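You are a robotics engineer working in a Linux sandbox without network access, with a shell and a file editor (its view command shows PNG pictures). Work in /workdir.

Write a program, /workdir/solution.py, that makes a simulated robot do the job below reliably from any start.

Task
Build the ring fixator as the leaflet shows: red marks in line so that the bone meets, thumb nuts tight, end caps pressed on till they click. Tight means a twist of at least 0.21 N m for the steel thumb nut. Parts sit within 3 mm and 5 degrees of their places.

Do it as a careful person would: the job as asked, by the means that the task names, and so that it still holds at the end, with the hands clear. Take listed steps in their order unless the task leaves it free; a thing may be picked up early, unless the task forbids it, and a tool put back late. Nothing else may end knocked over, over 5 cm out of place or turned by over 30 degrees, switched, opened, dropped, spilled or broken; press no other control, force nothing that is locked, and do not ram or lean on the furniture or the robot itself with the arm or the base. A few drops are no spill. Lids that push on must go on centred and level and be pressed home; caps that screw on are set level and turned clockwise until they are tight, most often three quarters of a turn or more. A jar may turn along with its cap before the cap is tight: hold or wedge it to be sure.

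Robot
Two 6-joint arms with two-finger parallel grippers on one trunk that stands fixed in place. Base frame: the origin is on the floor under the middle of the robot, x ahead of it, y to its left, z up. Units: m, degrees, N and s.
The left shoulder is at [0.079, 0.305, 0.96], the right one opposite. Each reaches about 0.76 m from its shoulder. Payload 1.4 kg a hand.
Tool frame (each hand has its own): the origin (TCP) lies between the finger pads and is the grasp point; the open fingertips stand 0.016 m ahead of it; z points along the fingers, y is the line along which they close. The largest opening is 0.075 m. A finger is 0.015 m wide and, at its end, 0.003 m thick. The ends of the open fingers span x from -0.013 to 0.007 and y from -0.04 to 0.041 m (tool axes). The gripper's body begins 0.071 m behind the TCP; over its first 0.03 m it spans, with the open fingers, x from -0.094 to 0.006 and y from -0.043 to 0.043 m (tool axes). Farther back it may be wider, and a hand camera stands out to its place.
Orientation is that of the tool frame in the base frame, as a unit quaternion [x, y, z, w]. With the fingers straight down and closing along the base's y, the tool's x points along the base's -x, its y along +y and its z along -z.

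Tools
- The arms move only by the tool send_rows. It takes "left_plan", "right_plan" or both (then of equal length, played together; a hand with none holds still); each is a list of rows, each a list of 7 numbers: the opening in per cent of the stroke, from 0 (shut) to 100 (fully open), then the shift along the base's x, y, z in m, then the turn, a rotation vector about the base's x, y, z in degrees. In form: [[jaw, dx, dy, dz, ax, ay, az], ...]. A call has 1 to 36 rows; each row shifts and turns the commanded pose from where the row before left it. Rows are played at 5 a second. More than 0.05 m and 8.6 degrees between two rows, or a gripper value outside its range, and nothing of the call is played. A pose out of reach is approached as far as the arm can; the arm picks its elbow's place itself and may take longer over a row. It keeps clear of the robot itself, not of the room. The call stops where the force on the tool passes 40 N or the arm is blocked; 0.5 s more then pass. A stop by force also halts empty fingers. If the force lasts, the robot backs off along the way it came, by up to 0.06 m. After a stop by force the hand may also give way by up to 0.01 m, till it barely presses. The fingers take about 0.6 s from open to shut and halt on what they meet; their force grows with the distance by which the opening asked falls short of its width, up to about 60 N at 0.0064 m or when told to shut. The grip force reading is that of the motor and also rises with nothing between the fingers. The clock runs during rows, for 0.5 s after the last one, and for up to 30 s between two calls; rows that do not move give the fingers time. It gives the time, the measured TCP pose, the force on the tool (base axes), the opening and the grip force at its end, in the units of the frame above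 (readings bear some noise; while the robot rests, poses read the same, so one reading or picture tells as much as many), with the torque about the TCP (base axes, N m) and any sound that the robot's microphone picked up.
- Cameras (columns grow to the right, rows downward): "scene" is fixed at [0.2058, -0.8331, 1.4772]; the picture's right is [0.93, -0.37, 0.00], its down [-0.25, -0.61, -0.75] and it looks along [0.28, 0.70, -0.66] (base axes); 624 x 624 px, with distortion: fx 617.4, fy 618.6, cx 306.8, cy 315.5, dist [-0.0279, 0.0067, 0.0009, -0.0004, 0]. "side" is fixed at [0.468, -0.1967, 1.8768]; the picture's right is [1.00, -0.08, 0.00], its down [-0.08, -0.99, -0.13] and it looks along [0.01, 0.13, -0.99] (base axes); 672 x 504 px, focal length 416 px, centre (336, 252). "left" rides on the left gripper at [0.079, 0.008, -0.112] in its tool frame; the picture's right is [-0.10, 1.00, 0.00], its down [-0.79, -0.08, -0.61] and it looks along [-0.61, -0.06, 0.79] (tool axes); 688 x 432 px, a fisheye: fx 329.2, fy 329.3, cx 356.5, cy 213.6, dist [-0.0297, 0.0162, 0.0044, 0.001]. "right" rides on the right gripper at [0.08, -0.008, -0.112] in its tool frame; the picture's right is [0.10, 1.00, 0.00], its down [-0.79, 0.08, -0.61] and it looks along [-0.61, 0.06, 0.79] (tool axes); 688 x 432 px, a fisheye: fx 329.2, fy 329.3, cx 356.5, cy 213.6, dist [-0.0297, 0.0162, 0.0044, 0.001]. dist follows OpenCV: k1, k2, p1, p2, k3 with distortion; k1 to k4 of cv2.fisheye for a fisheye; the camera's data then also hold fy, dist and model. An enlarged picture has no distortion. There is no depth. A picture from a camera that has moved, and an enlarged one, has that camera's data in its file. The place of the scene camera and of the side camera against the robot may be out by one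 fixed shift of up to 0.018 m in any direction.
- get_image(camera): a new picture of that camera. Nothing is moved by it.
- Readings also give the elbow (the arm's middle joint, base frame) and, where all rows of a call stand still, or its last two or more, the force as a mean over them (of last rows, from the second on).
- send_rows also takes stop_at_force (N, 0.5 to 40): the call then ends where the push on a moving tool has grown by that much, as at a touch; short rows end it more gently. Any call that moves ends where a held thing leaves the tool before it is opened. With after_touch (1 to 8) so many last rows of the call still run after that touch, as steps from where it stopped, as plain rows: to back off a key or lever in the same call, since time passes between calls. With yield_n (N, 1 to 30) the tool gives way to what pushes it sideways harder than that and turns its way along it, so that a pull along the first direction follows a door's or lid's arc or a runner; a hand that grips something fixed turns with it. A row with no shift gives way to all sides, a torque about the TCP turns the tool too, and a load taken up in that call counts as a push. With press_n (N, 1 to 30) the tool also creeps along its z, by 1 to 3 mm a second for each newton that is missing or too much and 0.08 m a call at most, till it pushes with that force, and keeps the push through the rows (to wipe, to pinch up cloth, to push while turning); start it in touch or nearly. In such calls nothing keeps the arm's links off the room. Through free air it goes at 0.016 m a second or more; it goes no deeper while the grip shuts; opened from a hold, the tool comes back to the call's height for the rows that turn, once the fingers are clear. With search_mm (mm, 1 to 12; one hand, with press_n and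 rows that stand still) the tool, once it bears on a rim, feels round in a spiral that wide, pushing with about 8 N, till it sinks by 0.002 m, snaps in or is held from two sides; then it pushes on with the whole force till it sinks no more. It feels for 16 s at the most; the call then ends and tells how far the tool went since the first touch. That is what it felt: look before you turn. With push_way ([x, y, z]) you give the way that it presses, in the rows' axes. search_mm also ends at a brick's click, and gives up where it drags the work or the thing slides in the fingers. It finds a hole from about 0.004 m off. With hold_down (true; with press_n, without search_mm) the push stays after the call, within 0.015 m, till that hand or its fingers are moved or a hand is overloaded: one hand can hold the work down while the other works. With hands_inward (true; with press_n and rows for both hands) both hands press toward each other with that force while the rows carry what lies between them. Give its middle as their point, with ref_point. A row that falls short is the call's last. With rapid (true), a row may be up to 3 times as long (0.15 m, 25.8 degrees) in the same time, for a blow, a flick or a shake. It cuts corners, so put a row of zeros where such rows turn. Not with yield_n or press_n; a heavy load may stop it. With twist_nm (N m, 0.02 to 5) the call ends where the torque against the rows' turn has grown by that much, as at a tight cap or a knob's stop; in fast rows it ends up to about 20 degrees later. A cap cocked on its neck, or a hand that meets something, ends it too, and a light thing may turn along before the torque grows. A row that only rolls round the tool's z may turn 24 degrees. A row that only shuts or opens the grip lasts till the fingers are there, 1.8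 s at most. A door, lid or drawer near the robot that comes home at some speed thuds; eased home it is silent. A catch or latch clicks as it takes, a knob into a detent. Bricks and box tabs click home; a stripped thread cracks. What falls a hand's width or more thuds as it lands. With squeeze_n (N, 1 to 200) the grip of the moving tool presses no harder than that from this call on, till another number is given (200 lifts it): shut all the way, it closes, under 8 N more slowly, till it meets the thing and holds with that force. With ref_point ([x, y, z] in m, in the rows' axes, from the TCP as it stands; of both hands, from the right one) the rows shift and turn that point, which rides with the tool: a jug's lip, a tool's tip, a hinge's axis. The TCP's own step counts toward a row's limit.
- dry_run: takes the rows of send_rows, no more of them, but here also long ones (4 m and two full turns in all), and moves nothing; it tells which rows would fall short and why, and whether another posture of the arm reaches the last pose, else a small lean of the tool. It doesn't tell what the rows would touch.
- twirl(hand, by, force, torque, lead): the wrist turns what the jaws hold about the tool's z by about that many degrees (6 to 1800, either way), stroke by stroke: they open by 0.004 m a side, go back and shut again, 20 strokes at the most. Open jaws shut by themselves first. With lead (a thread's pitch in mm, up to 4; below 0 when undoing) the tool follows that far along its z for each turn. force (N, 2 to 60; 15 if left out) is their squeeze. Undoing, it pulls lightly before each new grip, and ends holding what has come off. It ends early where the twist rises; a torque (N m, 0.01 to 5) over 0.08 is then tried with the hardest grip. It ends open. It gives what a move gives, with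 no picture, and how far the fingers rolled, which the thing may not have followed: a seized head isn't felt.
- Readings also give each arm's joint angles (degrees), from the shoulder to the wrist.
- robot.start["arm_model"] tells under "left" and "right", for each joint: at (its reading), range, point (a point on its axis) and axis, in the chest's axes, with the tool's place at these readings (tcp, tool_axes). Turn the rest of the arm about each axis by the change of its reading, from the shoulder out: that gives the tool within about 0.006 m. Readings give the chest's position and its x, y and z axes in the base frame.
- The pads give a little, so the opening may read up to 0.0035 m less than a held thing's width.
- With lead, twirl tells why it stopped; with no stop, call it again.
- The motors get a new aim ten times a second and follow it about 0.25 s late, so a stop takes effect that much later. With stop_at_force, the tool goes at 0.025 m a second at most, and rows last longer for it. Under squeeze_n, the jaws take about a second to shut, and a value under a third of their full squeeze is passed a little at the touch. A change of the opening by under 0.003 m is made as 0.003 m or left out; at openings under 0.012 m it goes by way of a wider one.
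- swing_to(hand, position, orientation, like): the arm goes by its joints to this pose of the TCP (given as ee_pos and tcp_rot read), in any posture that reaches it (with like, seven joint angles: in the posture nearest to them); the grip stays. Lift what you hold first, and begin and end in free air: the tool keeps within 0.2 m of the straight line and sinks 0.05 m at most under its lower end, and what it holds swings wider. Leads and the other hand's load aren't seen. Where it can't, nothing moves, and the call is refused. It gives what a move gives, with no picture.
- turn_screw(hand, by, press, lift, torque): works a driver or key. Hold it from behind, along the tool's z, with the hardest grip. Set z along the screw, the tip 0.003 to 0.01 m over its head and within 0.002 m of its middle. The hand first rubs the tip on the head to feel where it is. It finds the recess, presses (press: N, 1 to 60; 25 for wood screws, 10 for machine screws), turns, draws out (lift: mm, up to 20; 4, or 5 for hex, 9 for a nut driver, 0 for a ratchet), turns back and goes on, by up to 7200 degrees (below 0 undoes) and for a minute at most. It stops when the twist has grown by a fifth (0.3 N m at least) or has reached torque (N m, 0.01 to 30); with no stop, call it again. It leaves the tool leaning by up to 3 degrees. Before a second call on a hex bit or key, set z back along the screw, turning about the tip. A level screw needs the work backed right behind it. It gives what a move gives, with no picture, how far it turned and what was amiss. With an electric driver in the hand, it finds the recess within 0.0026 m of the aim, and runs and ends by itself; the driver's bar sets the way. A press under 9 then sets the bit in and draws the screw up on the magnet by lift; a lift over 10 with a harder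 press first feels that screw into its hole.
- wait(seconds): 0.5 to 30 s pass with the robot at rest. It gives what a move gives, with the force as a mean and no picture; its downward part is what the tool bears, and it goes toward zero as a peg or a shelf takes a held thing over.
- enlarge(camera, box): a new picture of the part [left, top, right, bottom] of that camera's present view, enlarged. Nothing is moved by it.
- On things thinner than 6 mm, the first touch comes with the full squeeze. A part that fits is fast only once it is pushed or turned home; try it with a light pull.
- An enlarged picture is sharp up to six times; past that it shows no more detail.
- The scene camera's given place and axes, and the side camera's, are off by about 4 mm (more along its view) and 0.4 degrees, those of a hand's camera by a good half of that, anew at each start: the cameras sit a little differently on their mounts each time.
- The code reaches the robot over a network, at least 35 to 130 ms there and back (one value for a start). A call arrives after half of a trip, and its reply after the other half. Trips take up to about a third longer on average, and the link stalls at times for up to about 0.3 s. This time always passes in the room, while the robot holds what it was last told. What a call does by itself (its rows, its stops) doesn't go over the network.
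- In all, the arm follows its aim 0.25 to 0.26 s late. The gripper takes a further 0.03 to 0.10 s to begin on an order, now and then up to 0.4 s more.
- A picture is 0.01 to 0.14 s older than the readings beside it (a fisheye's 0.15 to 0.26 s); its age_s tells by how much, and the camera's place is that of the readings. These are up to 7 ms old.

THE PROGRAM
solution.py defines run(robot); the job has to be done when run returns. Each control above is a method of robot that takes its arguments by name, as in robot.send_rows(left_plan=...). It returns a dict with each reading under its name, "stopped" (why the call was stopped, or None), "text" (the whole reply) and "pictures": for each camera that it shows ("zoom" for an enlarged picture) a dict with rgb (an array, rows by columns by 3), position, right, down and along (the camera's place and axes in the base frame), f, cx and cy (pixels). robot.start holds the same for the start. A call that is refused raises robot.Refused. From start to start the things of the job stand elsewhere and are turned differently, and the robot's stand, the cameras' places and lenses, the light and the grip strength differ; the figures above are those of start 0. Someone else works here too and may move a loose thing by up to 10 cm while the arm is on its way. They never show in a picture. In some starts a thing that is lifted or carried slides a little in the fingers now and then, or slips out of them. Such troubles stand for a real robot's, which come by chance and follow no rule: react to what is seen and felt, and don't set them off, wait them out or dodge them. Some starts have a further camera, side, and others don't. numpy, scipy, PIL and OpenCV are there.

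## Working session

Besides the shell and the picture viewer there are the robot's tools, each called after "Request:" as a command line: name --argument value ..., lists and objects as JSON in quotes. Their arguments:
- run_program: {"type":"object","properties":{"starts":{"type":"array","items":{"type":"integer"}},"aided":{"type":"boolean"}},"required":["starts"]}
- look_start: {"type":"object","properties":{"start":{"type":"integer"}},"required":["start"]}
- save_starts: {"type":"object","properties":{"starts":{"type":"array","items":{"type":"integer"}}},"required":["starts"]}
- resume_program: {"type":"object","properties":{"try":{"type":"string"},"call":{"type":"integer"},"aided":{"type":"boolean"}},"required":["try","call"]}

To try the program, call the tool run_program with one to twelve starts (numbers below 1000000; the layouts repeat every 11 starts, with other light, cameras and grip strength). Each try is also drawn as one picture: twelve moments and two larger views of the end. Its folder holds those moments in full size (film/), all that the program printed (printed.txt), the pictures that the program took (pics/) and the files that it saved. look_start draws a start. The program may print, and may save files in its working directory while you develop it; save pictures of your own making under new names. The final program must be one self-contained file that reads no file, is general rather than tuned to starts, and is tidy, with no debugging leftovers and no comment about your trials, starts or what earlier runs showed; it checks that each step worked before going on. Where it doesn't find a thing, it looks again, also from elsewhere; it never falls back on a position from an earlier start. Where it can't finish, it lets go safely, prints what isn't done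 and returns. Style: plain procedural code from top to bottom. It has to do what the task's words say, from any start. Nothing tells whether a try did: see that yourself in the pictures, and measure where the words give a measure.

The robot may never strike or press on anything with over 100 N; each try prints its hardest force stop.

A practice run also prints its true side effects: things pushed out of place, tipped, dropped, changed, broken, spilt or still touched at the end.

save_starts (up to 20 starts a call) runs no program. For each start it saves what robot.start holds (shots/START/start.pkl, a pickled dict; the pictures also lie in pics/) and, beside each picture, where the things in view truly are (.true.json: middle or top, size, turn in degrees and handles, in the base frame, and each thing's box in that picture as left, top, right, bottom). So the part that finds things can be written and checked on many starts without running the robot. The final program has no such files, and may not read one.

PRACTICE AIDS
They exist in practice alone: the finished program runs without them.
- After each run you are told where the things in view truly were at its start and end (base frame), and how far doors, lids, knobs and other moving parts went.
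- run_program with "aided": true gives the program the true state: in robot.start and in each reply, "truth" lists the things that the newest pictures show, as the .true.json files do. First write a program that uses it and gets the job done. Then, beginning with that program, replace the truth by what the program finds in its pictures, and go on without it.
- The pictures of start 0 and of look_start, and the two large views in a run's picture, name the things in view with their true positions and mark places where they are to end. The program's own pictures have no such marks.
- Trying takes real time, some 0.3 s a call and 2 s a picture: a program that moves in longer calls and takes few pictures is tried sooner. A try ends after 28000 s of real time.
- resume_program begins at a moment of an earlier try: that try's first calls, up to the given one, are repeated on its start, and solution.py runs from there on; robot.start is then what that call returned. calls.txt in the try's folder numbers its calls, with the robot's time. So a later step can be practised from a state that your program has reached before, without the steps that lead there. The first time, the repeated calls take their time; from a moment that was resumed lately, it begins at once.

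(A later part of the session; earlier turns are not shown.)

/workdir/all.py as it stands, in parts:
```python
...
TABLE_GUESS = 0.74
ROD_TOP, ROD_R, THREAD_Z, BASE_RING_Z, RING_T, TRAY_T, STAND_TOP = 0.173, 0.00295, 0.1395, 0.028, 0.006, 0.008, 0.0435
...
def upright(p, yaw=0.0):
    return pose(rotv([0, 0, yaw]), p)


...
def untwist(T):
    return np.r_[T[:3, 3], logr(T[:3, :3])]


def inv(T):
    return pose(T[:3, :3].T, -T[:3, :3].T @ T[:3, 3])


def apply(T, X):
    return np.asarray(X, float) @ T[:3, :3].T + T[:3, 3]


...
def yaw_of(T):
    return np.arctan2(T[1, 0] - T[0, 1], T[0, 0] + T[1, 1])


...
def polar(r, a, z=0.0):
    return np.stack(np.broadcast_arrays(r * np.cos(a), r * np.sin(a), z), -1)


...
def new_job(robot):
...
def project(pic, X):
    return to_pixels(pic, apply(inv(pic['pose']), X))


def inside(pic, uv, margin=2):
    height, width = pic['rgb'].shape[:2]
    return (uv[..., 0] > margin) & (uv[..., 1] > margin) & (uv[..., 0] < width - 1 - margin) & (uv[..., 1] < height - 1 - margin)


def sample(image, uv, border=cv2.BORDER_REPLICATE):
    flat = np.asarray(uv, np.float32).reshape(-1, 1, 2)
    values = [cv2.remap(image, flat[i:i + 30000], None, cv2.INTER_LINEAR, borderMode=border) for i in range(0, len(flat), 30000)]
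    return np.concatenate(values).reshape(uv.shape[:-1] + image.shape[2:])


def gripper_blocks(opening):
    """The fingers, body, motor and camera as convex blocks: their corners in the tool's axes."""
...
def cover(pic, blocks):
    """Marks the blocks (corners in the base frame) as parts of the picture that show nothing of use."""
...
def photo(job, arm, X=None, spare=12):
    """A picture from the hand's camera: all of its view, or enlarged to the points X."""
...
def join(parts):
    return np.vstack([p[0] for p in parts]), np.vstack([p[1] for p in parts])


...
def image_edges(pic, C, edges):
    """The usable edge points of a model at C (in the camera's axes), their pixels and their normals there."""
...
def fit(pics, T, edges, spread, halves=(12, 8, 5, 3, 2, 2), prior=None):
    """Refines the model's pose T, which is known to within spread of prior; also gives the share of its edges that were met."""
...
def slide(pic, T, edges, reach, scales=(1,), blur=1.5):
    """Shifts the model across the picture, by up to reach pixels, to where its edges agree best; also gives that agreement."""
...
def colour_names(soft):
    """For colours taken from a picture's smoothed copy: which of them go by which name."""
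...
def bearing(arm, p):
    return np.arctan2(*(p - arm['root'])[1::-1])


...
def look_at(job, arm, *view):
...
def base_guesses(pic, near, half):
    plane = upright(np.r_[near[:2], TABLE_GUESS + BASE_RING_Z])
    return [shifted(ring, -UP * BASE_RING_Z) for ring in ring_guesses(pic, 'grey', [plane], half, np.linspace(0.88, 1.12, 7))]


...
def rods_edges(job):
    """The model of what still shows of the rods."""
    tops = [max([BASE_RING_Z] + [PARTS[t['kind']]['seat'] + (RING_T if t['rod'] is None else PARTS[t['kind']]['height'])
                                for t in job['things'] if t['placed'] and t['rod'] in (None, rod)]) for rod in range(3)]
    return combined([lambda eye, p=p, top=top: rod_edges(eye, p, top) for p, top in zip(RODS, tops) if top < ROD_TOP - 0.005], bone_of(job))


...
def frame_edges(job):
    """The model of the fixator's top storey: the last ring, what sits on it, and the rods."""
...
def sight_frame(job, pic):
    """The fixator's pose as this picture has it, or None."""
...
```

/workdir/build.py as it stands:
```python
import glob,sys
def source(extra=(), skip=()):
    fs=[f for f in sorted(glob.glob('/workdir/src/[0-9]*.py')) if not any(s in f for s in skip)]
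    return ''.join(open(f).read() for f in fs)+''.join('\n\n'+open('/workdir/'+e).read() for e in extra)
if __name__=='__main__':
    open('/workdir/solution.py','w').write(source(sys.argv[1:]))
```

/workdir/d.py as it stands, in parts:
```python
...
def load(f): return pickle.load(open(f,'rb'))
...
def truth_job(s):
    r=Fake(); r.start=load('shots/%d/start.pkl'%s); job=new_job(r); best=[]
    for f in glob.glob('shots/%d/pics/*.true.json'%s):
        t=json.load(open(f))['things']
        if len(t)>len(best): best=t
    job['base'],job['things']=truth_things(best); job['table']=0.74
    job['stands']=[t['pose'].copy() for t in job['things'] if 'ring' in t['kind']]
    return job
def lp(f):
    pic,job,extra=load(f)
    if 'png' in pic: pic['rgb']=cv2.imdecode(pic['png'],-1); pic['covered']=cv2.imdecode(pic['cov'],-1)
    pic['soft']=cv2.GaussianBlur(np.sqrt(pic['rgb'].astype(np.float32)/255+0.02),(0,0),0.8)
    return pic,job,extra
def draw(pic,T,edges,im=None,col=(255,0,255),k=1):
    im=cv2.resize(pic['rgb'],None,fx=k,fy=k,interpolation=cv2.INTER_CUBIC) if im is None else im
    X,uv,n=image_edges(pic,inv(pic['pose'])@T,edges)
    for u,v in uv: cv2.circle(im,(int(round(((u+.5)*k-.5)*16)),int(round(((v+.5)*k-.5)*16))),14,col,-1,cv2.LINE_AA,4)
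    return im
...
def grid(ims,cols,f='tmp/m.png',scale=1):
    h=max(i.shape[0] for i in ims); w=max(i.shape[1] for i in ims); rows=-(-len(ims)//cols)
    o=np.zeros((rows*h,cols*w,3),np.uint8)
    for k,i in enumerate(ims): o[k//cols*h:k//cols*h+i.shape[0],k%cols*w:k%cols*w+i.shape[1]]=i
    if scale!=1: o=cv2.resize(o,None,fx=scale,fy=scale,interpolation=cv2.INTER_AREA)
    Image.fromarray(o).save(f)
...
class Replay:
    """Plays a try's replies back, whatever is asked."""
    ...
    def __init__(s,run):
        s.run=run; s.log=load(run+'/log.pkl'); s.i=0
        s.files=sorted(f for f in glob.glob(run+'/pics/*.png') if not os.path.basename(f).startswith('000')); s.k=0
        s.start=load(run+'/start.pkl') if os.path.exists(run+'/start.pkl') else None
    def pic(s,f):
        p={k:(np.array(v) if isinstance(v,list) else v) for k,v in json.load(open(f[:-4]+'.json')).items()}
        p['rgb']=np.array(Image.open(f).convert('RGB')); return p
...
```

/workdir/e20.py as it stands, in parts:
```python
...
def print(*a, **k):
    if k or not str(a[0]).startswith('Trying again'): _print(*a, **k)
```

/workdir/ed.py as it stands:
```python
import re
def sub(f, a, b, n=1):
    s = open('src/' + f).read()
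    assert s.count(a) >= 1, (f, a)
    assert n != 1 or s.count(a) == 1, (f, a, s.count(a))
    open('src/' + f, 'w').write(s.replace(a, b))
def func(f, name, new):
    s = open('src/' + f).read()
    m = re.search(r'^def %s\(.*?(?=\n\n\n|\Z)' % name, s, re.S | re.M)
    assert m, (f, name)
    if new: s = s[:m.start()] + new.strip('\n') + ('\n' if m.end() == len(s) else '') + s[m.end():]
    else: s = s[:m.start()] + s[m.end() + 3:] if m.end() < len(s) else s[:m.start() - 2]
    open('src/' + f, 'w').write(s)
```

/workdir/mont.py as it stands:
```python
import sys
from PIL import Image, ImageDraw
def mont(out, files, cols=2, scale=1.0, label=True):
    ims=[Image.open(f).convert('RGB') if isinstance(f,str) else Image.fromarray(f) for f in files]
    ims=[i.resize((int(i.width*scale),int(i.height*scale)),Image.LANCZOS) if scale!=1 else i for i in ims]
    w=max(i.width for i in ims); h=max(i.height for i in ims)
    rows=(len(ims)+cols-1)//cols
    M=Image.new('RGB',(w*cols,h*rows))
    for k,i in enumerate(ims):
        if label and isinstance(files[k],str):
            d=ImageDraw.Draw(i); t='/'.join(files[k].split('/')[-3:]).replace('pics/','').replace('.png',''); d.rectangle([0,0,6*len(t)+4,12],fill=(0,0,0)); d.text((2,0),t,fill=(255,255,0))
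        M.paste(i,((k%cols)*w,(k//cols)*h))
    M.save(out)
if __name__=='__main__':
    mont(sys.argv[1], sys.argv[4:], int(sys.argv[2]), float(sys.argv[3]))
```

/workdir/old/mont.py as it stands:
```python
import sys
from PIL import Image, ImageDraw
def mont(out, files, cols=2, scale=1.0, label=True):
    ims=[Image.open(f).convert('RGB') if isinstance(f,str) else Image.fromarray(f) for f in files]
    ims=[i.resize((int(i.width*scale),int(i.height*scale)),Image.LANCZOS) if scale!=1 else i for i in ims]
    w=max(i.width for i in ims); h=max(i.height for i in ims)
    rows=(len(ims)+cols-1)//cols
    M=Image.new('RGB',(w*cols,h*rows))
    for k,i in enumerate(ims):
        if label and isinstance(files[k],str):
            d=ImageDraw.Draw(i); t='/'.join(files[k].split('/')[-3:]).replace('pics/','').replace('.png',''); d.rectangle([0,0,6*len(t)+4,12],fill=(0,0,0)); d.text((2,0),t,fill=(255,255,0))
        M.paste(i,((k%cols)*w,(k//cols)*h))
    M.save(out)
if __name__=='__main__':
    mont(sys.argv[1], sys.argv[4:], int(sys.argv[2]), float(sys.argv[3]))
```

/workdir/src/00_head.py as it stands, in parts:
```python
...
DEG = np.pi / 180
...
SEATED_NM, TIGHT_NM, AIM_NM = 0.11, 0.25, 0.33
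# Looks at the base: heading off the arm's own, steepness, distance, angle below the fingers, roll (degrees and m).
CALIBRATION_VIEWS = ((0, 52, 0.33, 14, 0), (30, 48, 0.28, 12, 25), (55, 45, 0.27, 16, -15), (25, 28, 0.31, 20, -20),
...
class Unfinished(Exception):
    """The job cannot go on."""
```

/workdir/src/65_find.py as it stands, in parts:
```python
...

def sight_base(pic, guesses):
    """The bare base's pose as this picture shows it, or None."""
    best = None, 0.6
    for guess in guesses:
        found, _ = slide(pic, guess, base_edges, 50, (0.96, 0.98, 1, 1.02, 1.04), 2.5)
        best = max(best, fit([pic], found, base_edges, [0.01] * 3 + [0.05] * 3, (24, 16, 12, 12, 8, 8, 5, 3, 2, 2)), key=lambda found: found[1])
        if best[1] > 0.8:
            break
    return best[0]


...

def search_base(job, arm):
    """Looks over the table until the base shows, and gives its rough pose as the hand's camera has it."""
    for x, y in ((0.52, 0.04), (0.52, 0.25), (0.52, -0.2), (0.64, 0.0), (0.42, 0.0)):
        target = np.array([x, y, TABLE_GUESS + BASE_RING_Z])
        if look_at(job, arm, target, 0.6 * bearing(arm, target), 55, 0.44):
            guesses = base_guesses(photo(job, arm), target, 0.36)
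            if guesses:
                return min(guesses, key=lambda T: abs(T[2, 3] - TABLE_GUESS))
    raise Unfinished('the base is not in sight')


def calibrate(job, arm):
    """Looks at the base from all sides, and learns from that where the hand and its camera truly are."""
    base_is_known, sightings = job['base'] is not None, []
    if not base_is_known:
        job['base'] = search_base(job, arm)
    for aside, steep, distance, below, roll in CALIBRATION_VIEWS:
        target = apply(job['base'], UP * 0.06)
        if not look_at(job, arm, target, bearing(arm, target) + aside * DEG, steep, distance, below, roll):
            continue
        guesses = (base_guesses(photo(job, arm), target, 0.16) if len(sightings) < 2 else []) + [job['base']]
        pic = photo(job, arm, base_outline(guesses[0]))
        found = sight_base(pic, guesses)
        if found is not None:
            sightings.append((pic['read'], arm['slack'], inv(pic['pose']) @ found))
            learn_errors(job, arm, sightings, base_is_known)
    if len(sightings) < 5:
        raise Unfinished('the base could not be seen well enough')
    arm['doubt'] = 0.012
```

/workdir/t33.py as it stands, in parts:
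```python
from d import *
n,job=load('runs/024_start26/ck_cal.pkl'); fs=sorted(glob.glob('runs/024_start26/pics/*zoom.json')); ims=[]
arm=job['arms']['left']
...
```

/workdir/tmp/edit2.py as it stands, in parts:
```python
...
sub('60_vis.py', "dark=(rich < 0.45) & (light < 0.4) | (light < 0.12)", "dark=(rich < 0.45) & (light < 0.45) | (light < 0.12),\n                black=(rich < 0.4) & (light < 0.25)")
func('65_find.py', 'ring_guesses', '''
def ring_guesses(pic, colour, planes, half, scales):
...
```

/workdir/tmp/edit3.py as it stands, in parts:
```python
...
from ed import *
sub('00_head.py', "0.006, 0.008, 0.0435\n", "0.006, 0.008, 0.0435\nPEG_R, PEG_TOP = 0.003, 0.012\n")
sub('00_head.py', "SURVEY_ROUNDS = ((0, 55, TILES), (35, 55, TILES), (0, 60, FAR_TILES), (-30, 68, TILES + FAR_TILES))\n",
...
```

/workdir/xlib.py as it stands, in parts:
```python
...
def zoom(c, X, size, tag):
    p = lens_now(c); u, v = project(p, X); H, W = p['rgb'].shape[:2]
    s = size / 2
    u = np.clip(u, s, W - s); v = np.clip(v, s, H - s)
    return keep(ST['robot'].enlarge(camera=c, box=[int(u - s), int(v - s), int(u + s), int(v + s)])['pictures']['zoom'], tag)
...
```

```bash
cd /workdir && grep -h calibrated runs/03*/trace.txt runs/028*/trace.txt | awk '{print $4,$5}' | sort | uniq -c; grep -h "calibrated left" runs/030*/trace.txt | sed 's/.*base//' ; for s in 84 88; do echo == $s; grep -n -A14 "slipped" runs/032_start$s/trace.txt | grep -v ">>" | cut -c1-230 | tail -34; done
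```

```text
     29 left 10
      3 left 9
     32 right 10
 [0.4453 0.2073 0.7376] 0.96
 [ 0.5736 -0.0603  0.7413] 0.29
 [ 0.5278 -0.0024  0.7408] 0.13
 [0.552  0.0038 0.735 ] 0.07
 [ 0.538  -0.0158  0.7408] 1.19
 [0.4976 0.2505 0.7391] -0.01
 [ 0.4768 -0.0567  0.7421] -0.42
 [0.5414 0.0954 0.739 ] -0.34
 [ 0.5384 -0.0031  0.741 ] -0.18
 [0.5387 0.1962 0.7396] 0.28
 [ 0.5359 -0.0991  0.7407] 0.15
== 84
180:[448 704s] !! Mishap in play: the part has slipped out of the fingers
184-[453 711s] spot [ 0.5012 -0.4606  0.762 ] [('end cap', 0.93), ('thumb nut', 0.92), ('end cap', 0.87)]
185-[455 716s] spot [ 0.5012 -0.4606  0.762 ] [('end cap', 0.95), ('end cap', 0.93), ('thumb nut', 0.88), ('thumb nut', 0.85), ('thumb nut', 0.8)]
186-[457 722s] spot [ 0.5012 -0.4606  0.762 ] [('end cap', 0.95), ('end cap', 0.93), ('thumb nut', 0.86), ('thumb nut', 0.86), ('end cap', 0.84)]
187-[457 722s] surveyed True [('end cap', [0.619, -0.493, 0.75]), ('thumb nut', [0.498, -0.46, 0.75]), ('end cap', [0.509, -0.511, 0.75]), ('thumb nut', [0.611, -0.444, 0.75]), ('end cap', [0.564, -0.502, 0.75]), ('thumb nut', [0.
188-[457 722s] pick thumb nut right [ 0.4976 -0.4596  0.75  ] tilt/pick/place/drop/cost [ 35. -60.  27.   0.  -2.]
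189-[459 729s]  locate 0.98 [-0.7  1.   2.2] colour 1.00
190-[462 734s]  locate 0.92 [ 0.1 -0.5 -0.3] colour 1.00
191-[464 736s]  picked F [-1.9 -0.1 -0.3] Tq [ 0.01 -0.05  0.02] op 26.5
192-[466 741s]  hold 0.93 [0.1 0.7 0.9] mm [-0.5  0.3  1. ] deg op 26.5
193-[470 747s]  frame 0.62 [-0.3 -0.  -0.1]
194-[470 747s]  lined up [ 0.1 -0.2  2.4] mm [0.1 0.1 0. ] deg
--
233:[657 1044s] !! Mishap in play: the part has slipped out of the fingers
237-[662 1050s] spot [ 0.6108 -0.4443  0.762 ] [('end cap', 0.98), ('end cap', 0.96), ('end cap', 0.91), ('thumb nut', 0.86), ('thumb nut', 0.84)]
238-[664 1054s] spot [ 0.6108 -0.4443  0.762 ] [('end cap', 0.94), ('end cap', 0.92), ('end cap', 0.91), ('thumb nut', 0.86), ('thumb nut', 0.85)]
239-[664 1054s] surveyed True [('end cap', [0.509, -0.511, 0.75]), ('end cap', [0.619, -0.494, 0.75]), ('end cap', [0.564, -0.503, 0.75]), ('thumb nut', [0.556, -0.453, 0.75]), ('thumb nut', [0.61, -0.442, 0.75])]
240-[664 1054s] pick thumb nut right [ 0.556 -0.453  0.75 ] tilt/pick/place/drop/cost [ 35. -75.  42.   0.  -2.]
241-[666 1060s]  locate 0.98 [-0.8  2.4  1.8] colour 1.00
242-[669 1065s]  locate 0.93 [ 0.1 -0.1  0.1] colour 1.00
243-[671 1068s]  picked F [-3.2  0.6 -0.1] Tq [-0.05 -0.01  0.02] op 26.8
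244-[673 1073s]  hold 0.95 [ 0.7 -1.1  0.8] mm [-0.7  0.  -0.3] deg op 26.5
245-[676 1079s]  unsettled [-0.8 -1.1 -2. ] [ 0.13  0.05 -0.2  -0.22  0.16  0.24]
246-[677 1079s]  frame 0.52 [-0.2  0.5 -1. ]
247-[679 1081s]  frame 0.58 [-0.1  1.6 -0.7]
== 88
100-[259 415s] spot [0.4969 0.2892 0.7617] [('long spacer', 0.8)]
101-[259 415s] surveyed True [('collar', [0.547, -0.448, 0.75]), ('gold ring', [0.487, -0.295, 0.782]), ('end cap', [0.473, -0.536, 0.75]), ('end cap', [0.582, -0.558, 0.75]), ('collar', [0.601, -0.459, 0.75]), ('thumb nut', [0.53
103-[259 415s] pick long spacer left [0.4061 0.2832 0.7548] tilt/pick/place/drop/cost [-40.  21.  81.   0.  -2.]
104-[261 424s]  locate 0.92 [-0.4 -0.5  2.3] colour 1.00
105-[265 430s]  locate 0.95 [-0.2 -0.9  0.2] colour 1.00
106-[267 433s]  picked F [ 0.1  0.3 -0.9] Tq [0.02 0.01 0.  ] op 13.7
108-[269 439s]  hold 1.0 [0.2 0.7 0.4] mm [-0.2  0.1  0. ] deg op 13.7
109-[275 449s]  slid [-0.8 -0.6 -0.9] of 4.0 F [0.  0.2 3.2] Tq [ 0.05  0.02 -0.03] op 13.7
--
156:[380 621s] !! Mishap in play: the part has slipped out of the fingers
160-[385 627s] spot [ 0.6006 -0.4589  0.7617] [('end cap', 0.99), ('collar', 0.91), ('end cap', 0.9), ('thumb nut', 0.9), ('collar', 0.89), ('end cap', 0.89), ('thumb nut', 0.85), ('thumb nut', 0.82)]
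161-[387 632s] spot [ 0.6006 -0.4589  0.7617] [('end cap', 0.93), ('end cap', 0.92), ('collar', 0.9), ('thumb nut', 0.9), ('collar', 0.89), ('thumb nut', 0.87), ('thumb nut', 0.79)]
162-[387 632s] surveyed True [('end cap', [0.582, -0.558, 0.75]), ('end cap', [0.528, -0.549, 0.75]), ('thumb nut', [0.483, -0.488, 0.75]), ('end cap', [0.472, -0.537, 0.75]), ('collar', [0.491, -0.438, 0.75]), ('thumb nut', [0.59
163-[387 632s] pick collar right [ 0.4915 -0.438   0.7497] tilt/pick/place/drop/cost [ 35. -87.  39.   1.  -2.]
164-[389 638s]  locate 0.92 [-0.2  0.8  1.9] colour 1.00
165-[394 646s]  locate 0.98 [ 0.  -0.1 -0.1] colour 1.00
166-[396 649s]  picked F [ 0.  -0.2 -0.2] Tq [-0.01 -0.04 -0.02] op 14.4
167-[398 654s]  hold 0.98 [-0.6  1.2  0.1] mm [-0.6 -0.   0. ] deg op 14.4
168-[401 658s]  frame 0.71 [-1.4  1.1  0.1]
169-[403 661s]  frame 0.72 [-1.4  0.9  0.6]
170-[403 661s]  lined up [ 0.1 -0.1  2.1] mm [ 0.3  0.2 -0.1] deg
--
244:[656 1065s] !! Mishap in play: the part has slipped out of the fingers
248-[661 1071s] spot [ 0.5908 -0.5096  0.7617] [('end cap', 0.97), ('end cap', 0.92), ('end cap', 0.9), ('thumb nut', 0.85), ('thumb nut', 0.85)]
249-[663 1076s] spot [ 0.5908 -0.5096  0.7617] [('end cap', 0.92), ('end cap', 0.91), ('end cap', 0.91), ('thumb nut', 0.83), ('thumb nut', 0.77)]
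250-[663 1076s] surveyed True [('end cap', [0.472, -0.537, 0.75]), ('thumb nut', [0.537, -0.498, 0.75]), ('thumb nut', [0.609, -0.455, 0.75]), ('end cap', [0.58, -0.561, 0.75]), ('end cap', [0.525, -0.55, 0.75])]
251-[663 1076s] pick thumb nut right [ 0.5368 -0.498   0.7497] tilt/pick/place/drop/cost [ 35. -84.   0.   0.  -2.]
252-[665 1082s]  locate 0.95 [-2.6 -0.2  2.6] colour 1.00
253-[668 1086s]  locate 0.97 [ 0.6  0.9 -0.2] colour 1.00
254-[670 1089s]  picked F [-0.5 -0.2 -0.3] Tq [-0.02 -0.04 -0.01] op 26.3
255-[672 1094s]  hold 0.91 [-0.5  1.3  1.1] mm [-0.8  0.3  0.7] deg op 26.3
256-[675 1098s]  frame 0.67 [-0.8  0.6  0. ]
257-[675 1098s]  lined up [-0.5 -0.7  3. ] mm [ 0.1  0.3 -0. ] deg
258-[676 1100s]  hole True rubs 0 [-1.1 -0.6 -7.5]
```

```bash
cd /workdir && cat > t61.py <<'E'
from d import *
import sys,re
def grey_share(pic,T):
    uv=project(pic,apply(T,polar(0.066,np.arange(36)*np.pi/18,BASE_RING_Z)))
    shown=inside(pic,uv)&(sample(pic['covered'],uv)==0)
    return (colour_names(sample(pic['soft'],uv))['grey']&shown).sum()/max(shown.sum(),6)
seen=set()
for run in sorted(glob.glob('runs/02[4-9]_*')+glob.glob('runs/03*')):
    s=run.split('start')[1]
    if s in seen or not os.path.exists(run+'/start.pkl') or not os.path.exists(run+'/log.pkl'): continue
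    try:
        R=Replay(run)
        if R.log[0][0]!=1: continue
        job=new_job(R); arm=job['arms']['left']
        target=np.array([0.52,0.04,TABLE_GUESS+BASE_RING_Z])
        look_at(job,arm,target,0.6*bearing(arm,target),55,0.44); pic=photo(job,arm)
    except Exception as e: print(run,'skip',repr(e)[:50]); continue
    seen.add(s)
    m=re.search(r'calibrated left.*base \[(.*?)\]',open(run+'/trace.txt').read()); b=np.array(m.group(1).split(),float) if m else np.array([0.433,0.2,0.74])
    out=[]
    for g in base_guesses(pic,target,0.36):
        found,_=slide(pic,g,base_edges,15,(0.96,0.98,1,1.02,1.04),2.5)
        T,sh=fit([pic],found,base_edges,[0.01]*3+[0.05]*3,(8,8,5,3,2,2))
        out.append('%s%.2f/%.2f'%('' if np.hypot(*(g[:2,3]-b[:2]))<0.08 else 'X',sh,grey_share(pic,T)))
    print(run[5:],b.round(2),' '.join(out),flush=True)
E
timeout 560 python3 t61.py
```

```text
026_start33 [ 0.53 -0.1   0.74] 0.88/0.94 0.88/0.94 0.88/0.94 0.88/0.94 0.49/0.67 0.88/0.94
026_start34 [0.45 0.21 0.74] 
026_start40 [ 0.48 -0.06  0.74] 0.92/0.94 0.92/0.94 0.92/0.94 0.91/0.94 0.91/0.94 0.90/0.94 0.92/0.94
027_start44 [ 0.54 -0.1   0.74] 0.86/0.97 0.85/0.97 0.86/0.97 0.47/0.74 0.86/0.97 0.86/0.97
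027_start46 [ 0.57 -0.06  0.74] 0.89/0.97 0.88/0.97 0.89/0.97 0.88/0.97 0.89/0.97 0.88/0.97 0.47/0.50
027_start47 [ 0.53 -0.    0.74] 0.89/0.97 0.89/0.97 0.89/0.97 0.89/0.97 0.76/0.94 0.89/0.97 0.66/0.94
027_start48 [0.55 0.   0.74] 0.84/0.78 0.86/0.78 0.88/0.78 0.88/0.78 X0.53/0.39 X0.45/0.33 X0.46/0.47
027_start49 [ 0.54 -0.02  0.74] 0.87/0.97 0.87/0.97 0.88/0.97 0.88/0.97 0.87/0.97 0.62/0.94 0.54/0.75
027_start50 [0.5  0.25 0.74] 
027_start52 [0.54 0.1  0.74] 0.88/0.97 0.88/0.97 0.88/0.97 0.88/0.97 0.88/0.97 0.52/1.00 0.43/0.53
027_start54 [0.54 0.2  0.74] 0.87/0.97 0.87/0.97 0.87/0.97 0.87/0.97 0.84/0.97 0.87/0.97 0.58/0.72
028_start55 [ 0.54 -0.1   0.74] 0.90/0.97 0.91/0.97 0.91/0.97 0.90/0.97 0.46/0.59 0.90/0.97
028_start56 [0.44 0.21 0.74] 
028_start57 [ 0.57 -0.06  0.74] 0.87/0.97 0.87/0.97 0.87/0.97 0.70/0.90 0.87/0.97 0.88/0.97 0.87/0.97
028_start58 [ 0.53 -0.    0.74] 0.89/0.92 0.89/0.92 0.89/0.92 0.89/0.92 0.75/0.92 0.88/0.92 0.84/0.92
028_start59 [0.55 0.   0.73] 0.88/0.97 0.89/0.97 0.89/0.97 0.78/0.97 X0.61/0.94 X0.46/0.31 X0.44/0.33
028_start60 [ 0.54 -0.02  0.74] 0.87/0.94 0.87/0.94 0.87/0.94 0.88/0.94 0.88/0.94 0.55/0.89 0.88/0.94
028_start61 [0.5  0.25 0.74] 
028_start62 [ 0.48 -0.06  0.74] 0.89/0.97 0.89/0.97 0.89/0.97 0.89/0.97 0.72/0.97 0.89/0.97
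028_start63 [0.54 0.1  0.74] 0.89/0.97 0.89/0.97 0.89/0.97 0.89/0.97 0.89/0.97 0.54/1.00 0.44/0.81
028_start64 [ 0.54 -0.    0.74] 0.91/0.94 0.91/0.94 0.90/0.94 0.90/0.94 0.90/0.94 0.65/0.94 0.52/0.42
028_start65 [0.54 0.2  0.74] 0.79/0.97 0.79/0.97 0.79/0.97 0.43/0.97 0.79/0.97 0.54/0.94
029_start66 [ 0.53 -0.1   0.74] 0.92/0.97 0.92/0.97 0.91/0.97 0.92/0.97 0.53/0.75 0.92/0.97
030_start67 [0.45 0.21 0.74] 
030_start68 [ 0.57 -0.06  0.74] 0.86/0.97 0.86/0.97 0.87/0.97 0.86/0.97 0.87/0.97 0.87/0.97 0.86/0.97
030_start69 [ 0.53 -0.    0.74] 0.83/0.97 0.83/0.97 0.83/0.97 0.62/0.97 0.58/0.94 0.83/0.97 0.84/0.97
030_start70 [0.55 0.   0.74] 0.89/0.97 0.89/0.97 0.89/0.97 0.89/0.97 X0.44/0.36 X0.44/0.36
030_start71 [ 0.54 -0.02  0.74] 0.87/0.97 0.86/0.97 0.87/0.97 0.87/0.97 0.87/0.97 0.66/0.97 0.85/0.97
030_start72 [0.5  0.25 0.74] 
030_start73 [ 0.48 -0.06  0.74] 0.92/0.97 0.92/0.97 0.92/0.97 0.92/0.97 0.92/0.97 0.92/0.97 0.63/0.69
030_start74 [0.54 0.1  0.74] 0.91/0.94 0.91/0.94 0.91/0.94 0.91/0.94 0.91/0.94 0.86/0.94 0.82/0.94
030_start75 [ 0.54 -0.    0.74] 0.88/0.97 0.88/0.97 0.88/0.97 0.87/0.97 0.88/0.97 0.62/0.97
030_start76 [0.54 0.2  0.74] 0.87/0.97 0.87/0.97 0.87/0.97 0.87/0.97 0.82/0.97 0.87/0.97 0.54/0.72
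030_start77 [ 0.54 -0.1   0.74] 0.91/0.97 0.91/0.97 0.92/0.97 0.91/0.97 0.69/0.87 0.91/0.97
032_start78 [0.43 0.2  0.74] X0.41/0.72
032_start79 [ 0.58 -0.06  0.74] 0.86/0.93 0.86/0.93 0.71/0.90 0.60/0.94 0.86/0.93 0.85/0.93 0.44/0.52
032_start80 [ 0.53 -0.    0.74] 0.87/0.94 0.87/0.94 0.87/0.94 0.87/0.94 0.73/0.94 0.87/0.94 0.58/0.69
032_start81 [0.55 0.   0.73] 0.90/0.97 0.90/0.97 0.90/0.97 0.90/0.97 X0.47/0.33 X0.46/0.50
032_start82 [ 0.54 -0.02  0.74] 0.90/0.97 0.90/0.97 0.90/0.97 0.91/0.97 0.90/0.97 0.60/0.94 0.90/0.97
032_start83 [0.5  0.25 0.74] 
032_start84 [ 0.48 -0.06  0.74] 0.93/0.92 0.93/0.92 0.93/0.92 0.93/0.92 0.90/0.92 0.93/0.94 0.61/0.67
032_start85 [0.54 0.09 0.74] 0.92/0.94 0.92/0.94 0.92/0.94 0.92/0.94 0.92/0.94 0.66/0.94 0.40/0.44
032_start86 [ 0.54 -0.    0.74] 0.91/0.92 0.90/0.92 0.90/0.92 0.91/0.92 0.91/0.92 0.47/0.50 0.51/0.31
032_start87 [0.54 0.2  0.74] 0.89/0.94 0.89/0.94 0.88/0.94 0.88/0.94 0.88/0.94 0.89/0.94 0.58/0.69
032_start88 [ 0.53 -0.1   0.74] 0.89/0.97 0.89/0.97 0.89/0.97 0.57/0.94 0.90/0.97 0.90/0.97
```

```bash
cd /workdir && python3 - <<'E'
from ed import *
func('65_find.py','sight_base','''
def sight_base(pic, guesses, least):
    """The bare base's pose as this picture shows it, or None if less than that share of its edges is met."""
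    best, reach = (None, least), min(50, int(pic['f'] / 16))
    halves = [half for half in (24, 16, 12, 12, 8, 8, 5, 3, 2, 2) if half < reach / 2]
    for guess in guesses:
        found, _ = slide(pic, guess, base_edges, reach, (0.96, 0.98, 1, 1.02, 1.04), 2.5)
        best = max(best, fit([pic], found, base_edges, [0.01] * 3 + [0.05] * 3, halves), key=lambda found: found[1])
        if best[1] > 0.8:
            break
    return best[0]
''')
func('65_find.py','search_base','''
def search_base(job, arm):
    """Looks over the table until the base shows, and gives its rough pose as the hand's camera has it."""
    for (steep, distance), (x, y) in itertools.product(((55, 0.44), (45, 0.36)), BASE_LOOKS):
        target = np.array([x, y, TABLE_GUESS + BASE_RING_Z])
        if look_at(job, arm, target, 0.6 * bearing(arm, target), steep, distance):
            pic = photo(job, arm)
            found = sight_base(pic, base_guesses(pic, target, 0.36), 0.7)
            if found is not None:
                return upright(found[:3, 3], yaw_of(found))
    raise Unfinished('the base is not in sight')
''')
sub('65_find.py','found = sight_base(pic, guesses)','found = sight_base(pic, guesses, 0.6)')
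sub('00_head.py','# Looks at the base: heading','''# Places (x, y) at which to look for the base.
BASE_LOOKS = ((0.52, 0.04), (0.5, 0.25), (0.42, 0.12), (0.52, -0.2), (0.64, 0.0), (0.42, -0.08), (0.42, 0.34))
# Looks at the base: heading''')
E
cat > t62.py <<'E'
from d import *
import sys,re
seen=set()
for run in sorted(glob.glob('runs/028_*')+glob.glob('runs/03*')):
    s=run.split('start')[1]
    if s in seen or not os.path.exists(run+'/start.pkl') or not os.path.exists(run+'/log.pkl'): continue
    R=Replay(run)
    if R.log[0][0]!=1: continue
    seen.add(s); job=new_job(R); arm=job['arms']['left']
    m=re.search(r'calibrated left.*base \[(.*?)\]',open(run+'/trace.txt').read()); b=np.array(m.group(1).split(),float) if m else np.array([0.433,0.2,0.74])
    BASE_LOOKS=((0.52, 0.04), (0.52, 0.25))
    try: T=search_base(job,arm); print(run[5:],R.i,((T[:3,3]-b)*1000).round(),round(yaw_of(T)/DEG,1), end=' | ')
    except Exception as e: print(run[5:],repr(e)[:60], end=' | ')
    print('zoom f',sorted(round(json.load(open(f))['f']) for f in sorted(glob.glob(run+'/pics/*zoom.json'))[:20])[::6])
E
timeout 560 python3 t62.py
```

```text
028_start55 3 [-17.  -6.  -7.] -2.3 | zoom f [662, 740, 848, 1058]
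028_start56 5 [-32. -22.  -6.] -0.6 | zoom f [656, 735, 792, 889]
028_start57 3 [-15. -13.  -6.] -6.6 | zoom f [678, 741, 830, 1062]
028_start58 3 [  5. -10.  -1.] -3.4 | zoom f [660, 696, 832, 1037]
028_start59 3 [-43.  21. -24.] -0.3 | zoom f [679, 715, 833, 1058]
028_start60 3 [22. 15.  5.] 1.3 | zoom f [670, 707, 829, 1046]
028_start61 5 [-43.  -3. -12.] 1.0 | zoom f [646, 758, 858, 994]
028_start62 3 [ 4.  9. -4.] -1.6 | zoom f [663, 696, 816, 1050]
028_start63 3 [-17.  24.  -6.] -0.8 | zoom f [646, 736, 842, 1049]
028_start64 3 [-19.  16.  -8.] -0.6 | zoom f [661, 712, 838, 1048]
028_start65 3 [-1.  3.  1.] -5.2 | zoom f [642, 750, 855, 1040]
030_start67 5 [-33. -19.  -3.] -0.4 | zoom f [642, 723, 766, 882]
030_start68 3 [ -8. -15.  -6.] -6.0 | zoom f [670, 739, 834, 1063]
030_start69 3 [ -1. -14.   2.] -3.5 | zoom f [646, 695, 831, 1046]
030_start70 3 [-42.  15. -27.] -0.9 | zoom f [644, 715, 846, 1064]
030_start71 3 [28. 12.  4.] 1.1 | zoom f [666, 704, 838, 1050]
030_start72 5 [-39.   1. -15.] 0.5 | zoom f [652, 760, 844, 996]
030_start73 3 [ 6. 11. -7.] -1.3 | zoom f [665, 702, 819, 1048]
030_start74 3 [-16.  21.  -8.] -0.6 | zoom f [654, 741, 834, 1047]
030_start75 3 [-14.  17. -11.] -0.4 | zoom f [670, 709, 836, 1047]
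030_start76 3 [-2.  6. -5.] -5.2 | zoom f [671, 744, 855, 1036]
030_start77 3 [-20.  -7.  -9.] -2.5 | zoom f [660, 738, 820, 1059]
032_start78 AssertionError((6, 'enlarge', 'send_rows')) | zoom f [579, 741]
032_start79 3 [-10. -13.  -5.] -6.0 | zoom f [671, 746, 836, 1059]
032_start80 3 [  7. -12.  -1.] -3.3 | zoom f [661, 706, 837, 1064]
032_start81 3 [-38.  15. -23.] -0.7 | zoom f [666, 697, 835, 1051]
032_start82 3 [24. 15.  5.] 1.2 | zoom f [669, 717, 839, 1060]
032_start83 5 [-39.   4. -16.] 0.8 | zoom f [641, 755, 866, 1008]
032_start84 3 [ 6.  8. -5.] -1.3 | zoom f [662, 700, 820, 1058]
032_start85 3 [-19.  21. -12.] -0.7 | zoom f [656, 734, 838, 1048]
032_start86 3 [-10.  18. -16.] -0.3 | zoom f [666, 703, 847, 1064]
032_start87 3 [ 0.  4. -4.] -4.9 | zoom f [655, 738, 854, 1053]
032_start88 3 [-20.  -4.  -8.] -2.3 | zoom f [662, 730, 822, 1043]
```

```bash
cd /workdir && python3 - <<'E'
from ed import *
sub('65_find.py',"min(50, int(pic['f'] / 16))","min(50, int(pic['f'] / 13))")
E
cat > t63.py <<'E'
from d import *
import sys,re
def mm(v): return (np.asarray(v)*1000).round(1)
for run in sys.argv[1:]:
    L=open(run+'/trace.txt').read().split('\n'); kind=None; fr=[]
    for l in L:
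        m=re.search(r'\] pick (\w+ ?\w*) (left|right)',l)
        if m: kind,hand=m.groups(); fr=[]
        if kind and 'ring' in kind and ' frame ' in l: fr.append(int(l[1:].split()[0]))
        if kind and 'ring' in kind and ' hole ' in l:
            pic,job,ex=lp(run+'/p_%04d_frame.pkl'%fr[-1]); arm=job['arms'][hand]
            rodsT=sight_frame(job,pic)
            p2=dict(pic,covered=np.zeros_like(pic['covered'])); p2.pop('field',0)
            cover(p2,[apply(pic['tool'],b) for b in gripper_blocks(arm['opening']-0.003)[:-1]])
            T0=pic['tool']@arm['held']
            T,sh=fit([p2],T0,ring_edges,[0.002]*3+[0.03,0.03,0.05],(8,8,5,3,2,2))
            x=untwist(inv(T0)@T)
            n=len(image_edges(pic,inv(pic['pose'])@job['base'],rods_edges(job))[0]); n2=len(image_edges(pic,inv(pic['pose'])@job['base'],frame_edges(job))[0])
            print(run[5:],kind,'refit %.2f'%sh,mm(x[:3]),(x[3:]/DEG).round(1),'rod pts',n,'frame pts',n2,l.split(']')[1],l.split(']')[-2][-16:]); kind=None
E
python3 t63.py runs/030_* runs/032_start8[02-8] runs/032_start79
```

```text
030_start67 blue ring refit 0.87 [ 0. -0.  0.] [-0. -0.  0.] rod pts 75 frame pts 228   hole True rubs 0 [-2.1  0.9 -5.1  [-2.1  0.9 -5.1
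030_start67 gold ring refit 0.79 [-0.   0.1  0.1] [ 0.1 -0.  -0.1] rod pts 57 frame pts 281   hole True rubs 0 [-1.9  0.3 -5.1  [-1.9  0.3 -5.1
030_start68 blue ring refit 0.81 [0.1 0.  0.1] [-0.1 -0.2  0.3] rod pts 86 frame pts 362   hole True rubs 0 [-2.4  1.  -6.9  [-2.4  1.  -6.9
030_start68 gold ring refit 0.81 [0.2 0.1 0.1] [ 0.1 -0.3 -0.1] rod pts 47 frame pts 336   hole True rubs 0 [-2.8 -1.4 -6.3  [-2.8 -1.4 -6.3
030_start69 blue ring refit 0.83 [0.  0.  0.1] [-0. -0.  0.] rod pts 56 frame pts 260   hole True rubs 0 [-0.7  1.6 -7.   [-0.7  1.6 -7. 
030_start69 gold ring refit 0.78 [0.2 0.4 0.1] [ 0.8 -0.4 -0.3] rod pts 57 frame pts 177   hole True rubs 1 [ -1.8  -2.3 -13.3 -1.8  -2.3 -13.3
030_start70 blue ring refit 0.81 [ 0.  -0.   0.1] [-0.2 -0.1  0.4] rod pts 72 frame pts 432   hole True rubs 0 [ 0.4  0.7 -5.8  [ 0.4  0.7 -5.8
030_start70 gold ring refit 0.81 [0.1 0.2 0.1] [ 0.5 -0.3  0. ] rod pts 64 frame pts 169   hole True rubs 0 [-2.3 -1.3 -6.1  [-2.3 -1.3 -6.1
030_start71 blue ring refit 0.88 [0.1 0.  0. ] [-0.  -0.2  0. ] rod pts 86 frame pts 321   hole True rubs 0 [-2.2  0.5 -7.4  [-2.2  0.5 -7.4
030_start71 gold ring refit 0.79 [-0.   0.   0.1] [ 0.  -0.1 -0.1] rod pts 55 frame pts 293   hole True rubs 0 [-2.1 -0.7 -8.4  [-2.1 -0.7 -8.4
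030_start72 blue ring refit 0.84 [0.  0.  0.1] [-0. -0. -0.] rod pts 73 frame pts 217   hole True rubs 0 [-2.3  0.1 -5.5  [-2.3  0.1 -5.5
030_start72 gold ring refit 0.82 [-0.   0.   0.1] [ 0. -0. -0.] rod pts 33 frame pts 357   hole True rubs 0 [-1.9  0.5 -5.6  [-1.9  0.5 -5.6
030_start73 blue ring refit 0.82 [0.1 0.  0.1] [-0. -0.  0.] rod pts 75 frame pts 169   hole True rubs 0 [-1.8  1.3 -7.4  [-1.8  1.3 -7.4
030_start73 gold ring refit 0.81 [0.  0.1 0.1] [ 0.  -0.  -0.1] rod pts 45 frame pts 296   hole True rubs 0 [-1.6 -0.7 -6.5  [-1.6 -0.7 -6.5
030_start74 blue ring refit 0.84 [ 0.  -0.   0.1] [-0.2 -0.   0.1] rod pts 82 frame pts 192   hole True rubs 0 [-1.3  0.7 -6.8  [-1.3  0.7 -6.8
030_start74 gold ring refit 0.85 [-0.  -0.   0.1] [ 0.1 -0.1  0.1] rod pts 32 frame pts 287   hole True rubs 0 [-2.2 -1.3 -7.4  [-2.2 -1.3 -7.4
030_start75 blue ring refit 0.86 [0. 0. 0.] [-0. -0.  0.] rod pts 77 frame pts 273   hole True rubs 0 [-2.8 -0.4 -6.6  [-2.8 -0.4 -6.6
030_start75 gold ring refit 0.80 [0.1 0.2 0. ] [ 0.1 -0.3 -0.1] rod pts 47 frame pts 273   hole True rubs 0 [-1.7 -1.  -4.1  [-1.7 -1.  -4.1
030_start76 blue ring refit 0.83 [0.  0.  0.1] [-0.  -0.1  0. ] rod pts 72 frame pts 196   hole True rubs 0 [-1.6  2.1 -6.4  [-1.6  2.1 -6.4
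030_start76 gold ring refit 0.83 [-0.   0.   0.1] [ 0. -0. -0.] rod pts 25 frame pts 278   hole True rubs 0 [-2.3 -1.4 -4.   [-2.3 -1.4 -4. 
030_start77 blue ring refit 0.88 [0.  0.1 0.1] [ 0.  -0.1  0.1] rod pts 86 frame pts 319   hole True rubs 0 [-2.  -0.6 -6.5  [-2.  -0.6 -6.5
030_start77 gold ring refit 0.83 [0.  0.1 0.1] [ 0. -0. -0.] rod pts 24 frame pts 310   hole True rubs 0 [-2.2 -0.3 -7.7  [-2.2 -0.3 -7.7
032_start80 blue ring refit 0.84 [ 0.1 -0.   0.1] [-0.1 -0.   0.1] rod pts 60 frame pts 444   hole True rubs 0 [-2.3  2.6 -6.5  [-2.3  2.6 -6.5
032_start80 gold ring refit 0.59 [-0.8  0.8  0. ] [1.9 0.5 1. ] rod pts 48 frame pts 275   hole True rubs 5 [ 2.   2.2 -4.1  [ 2.   2.2 -4.1
032_start82 blue ring refit 0.87 [0. 0. 0.] [ 0. -0.  0.] rod pts 73 frame pts 259   hole True rubs 0 [-3.1 -1.2 -4.5  [-3.1 -1.2 -4.5
032_start82 gold ring refit 0.76 [0.1 0.1 0.1] [ 0.1 -0.2 -0.1] rod pts 60 frame pts 320   hole True rubs 0 [-2.8  0.  -6.   [-2.8  0.  -6. 
032_start83 blue ring refit 0.84 [0.  0.  0.1] [-0.  0. -0.] rod pts 73 frame pts 227   hole True rubs 0 [-1.4  0.6 -4.9  [-1.4  0.6 -4.9
032_start83 gold ring refit 0.85 [0.1 0.  0. ] [ 0.  -0.2 -0. ] rod pts 30 frame pts 386   hole True rubs 0 [-1.7 -0.  -4.7  [-1.7 -0.  -4.7
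032_start84 blue ring refit 0.82 [ 0.2 -0.   0.1] [-0.2 -0.3  0.1] rod pts 80 frame pts 198   hole True rubs 0 [-0.5  0.7 -5.   [-0.5  0.7 -5. 
032_start84 gold ring refit 0.80 [0.  0.1 0. ] [ 0. -0.  0.] rod pts 50 frame pts 262   hole True rubs 2 [-3.3 -0.6 -5.4  [-3.3 -0.6 -5.4
032_start85 blue ring refit 0.83 [0.1 0.  0.1] [-0. -0.  0.] rod pts 76 frame pts 201   hole True rubs 0 [-2.5  1.4 -5.9  [-2.5  1.4 -5.9
032_start85 gold ring refit 0.80 [-0.   0.1  0.1] [ 0.2 -0.1  0.1] rod pts 35 frame pts 254   hole True rubs 1 [ -1.9  -2.  -10.3 -1.9  -2.  -10.3
032_start86 blue ring refit 0.86 [-0.   0.   0.1] [ 0.1 -0.   0. ] rod pts 83 frame pts 307   hole True rubs 0 [-2.7 -0.7 -7.8  [-2.7 -0.7 -7.8
032_start86 gold ring refit 0.74 [0.1 0.1 0.1] [ 0.2 -0.2  0. ] rod pts 53 frame pts 281   hole True rubs 0 [-1.7 -1.1 -5.6  [-1.7 -1.1 -5.6
032_start87 blue ring refit 0.81 [0.  0.1 0.1] [-0.  0.  0.] rod pts 68 frame pts 225   hole True rubs 2 [-3.5  3.4 -8.6  [-3.5  3.4 -8.6
032_start87 gold ring refit 0.82 [0.  0.  0.1] [ 0.  -0.  -0.1] rod pts 24 frame pts 289   hole True rubs 0 [-1.6 -0.7 -5.3  [-1.6 -0.7 -5.3
032_start88 blue ring refit 0.87 [-0.1  0.   0.1] [0. 0. 0.] rod pts 81 frame pts 297   hole True rubs 0 [-2.   0.2 -4.9  [-2.   0.2 -4.9
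032_start88 gold ring refit 0.83 [0.1 0.1 0.1] [ 0.1 -0.2  0. ] rod pts 34 frame pts 284   hole True rubs 0 [-2.7 -1.4 -8.1  [-2.7 -1.4 -8.1
032_start79 blue ring refit 0.82 [-0.   0.   0.1] [-0.1  0.1  0.4] rod pts 80 frame pts 333   hole True rubs 0 [-2.3  1.  -5.4  [-2.3  1.  -5.4
032_start79 gold ring refit 0.78 [0.1 0.1 0.1] [ 0.2 -0.3 -0.1] rod pts 55 frame pts 314   hole True rubs 0 [-3.3 -1.4 -6.9  [-3.3 -1.4 -6.9
```

```bash
cd /workdir && cat > t64.py <<'E'
from d import *
def mm(v): return (np.asarray(v)*1000).round(1)
run='runs/032_start80'; ims=[]
for n in (315,318,321):
    pic,job,ex=lp(run+'/p_%04d_frame.pkl'%n); arm=job['arms']['right']
    p2=dict(pic,covered=np.zeros_like(pic['covered'])); p2.pop('field',0)
    cover(p2,[apply(pic['tool'],b) for b in gripper_blocks(arm['opening']-0.003)[:-1]])
    T0=pic['tool']@arm['held']
    T,sh=fit([p2],T0,ring_edges,[0.002]*3+[0.03,0.03,0.05],(16,12,8,8,5,3,2,2))
    x=untwist(inv(T0)@T)
    print(n,'refit %.2f'%sh,mm(x[:3]),(x[3:]/DEG).round(1),'z over tip',mm(T[2,3]-job['table']-ROD_TOP), 'op',arm['opening'])
    im=draw(p2,T0,ring_edges); im=draw(p2,T,ring_edges,im,(0,255,255)); ims.append(im)
grid(ims[1:],2)
log=load(run+'/log.pkl')
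for n,nm,k,r in log:
    if 307<=n<=330 and nm=='send_rows': print(n,len(k['right_plan']),r['right_ee_pos'],r['right_force'],r['right_torque'],r['right_opening'],r['right_grip_force'])
E
python3 t64.py
```

```text
315 refit 0.74 [0.3 0.3 0.1] [ 0.3 -0.6 -0.1] z over tip 4.4 op 0.0348
318 refit 0.59 [-0.6  0.9  0. ] [2.  0.2 1.1] z over tip 3.3 op 0.0345
321 refit 0.59 [-0.8  0.8  0. ] [1.9 0.5 1. ] z over tip 2.5 op 0.0344
308 1 [0.5741, -0.2254, 0.819] [-0.7, 0.3, 0.7] [0.05, -0.08, -0.04] 0.0351 52.8
309 7 [0.5706, -0.2274, 0.8661] [0.4, -0.6, -2.4] [-0.01, -0.01, -0.03] 0.0351 52.6
310 19 [0.5277, -0.0001, 0.9554] [1.0, -0.2, -0.8] [0.01, -0.01, -0.01] 0.0348 51.2
312 6 [0.5289, 0.0028, 0.9518] [0.5, 0.0, -1.0] [0.01, 0.01, 0.02] 0.0348 52.0
313 8 [0.5287, 0.0024, 0.9519] [0.5, 0.9, -1.2] [-0.03, -0.04, 0.03] 0.0348 51.5
314 8 [0.5288, 0.0031, 0.9571] [3.7, 1.4, -0.6] [0.01, 0.04, 0.04] 0.0348 51.1
316 7 [0.5303, 0.0038, 0.9568] [0.8, 1.2, -2.1] [0.03, 0.07, -0.02] 0.0345 49.7
317 7 [0.5315, 0.0045, 0.9559] [0.9, 0.5, -0.3] [-0.03, 0.0, 0.02] 0.0345 49.6
319 7 [0.5314, 0.004, 0.955] [0.2, 0.5, -1.3] [0.0, -0.02, 0.0] 0.0345 49.4
320 7 [0.5305, 0.0032, 0.9547] [1.1, 0.3, -1.6] [0.02, 0.02, -0.01] 0.0344 49.7
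322 6 [0.5308, 0.0029, 0.953] [-0.7, -0.5, -1.8] [0.02, -0.06, 0.04] 0.0344 50.1
323 4 [0.5324, 0.0025, 0.9508] [-0.3, 0.2, -0.4] [-0.06, -0.05, 0.04] 0.0344 49.5
324 4 [0.5308, 0.005, 0.9509] [2.7, -0.2, 1.2] [-0.09, 0.02, 0.06] 0.0344 49.2
325 4 [0.5332, 0.0014, 0.9505] [0.8, 0.9, 1.5] [-0.07, 0.02, 0.07] 0.0344 49.8
326 4 [0.5327, 0.0067, 0.9494] [0.9, -1.1, -0.4] [-0.08, 0.02, 0.0] 0.0344 49.7
327 4 [0.534, 0.0033, 0.9492] [2.2, 1.8, 0.1] [-0.07, 0.07, 0.02] 0.0344 49.5
328 4 [0.5366, 0.0058, 0.9478] [1.0, 0.9, 3.7] [0.13, 0.15, 0.07] 0.0344 48.8
329 4 [0.5372, 0.0069, 0.9465] [1.7, 0.5, 4.1] [0.18, 0.16, 0.08] 0.0344 49.1
330 4 [0.5375, 0.0074, 0.945] [1.5, -1.2, 4.5] [0.22, 0.13, 0.08] 0.0343 48.7
```

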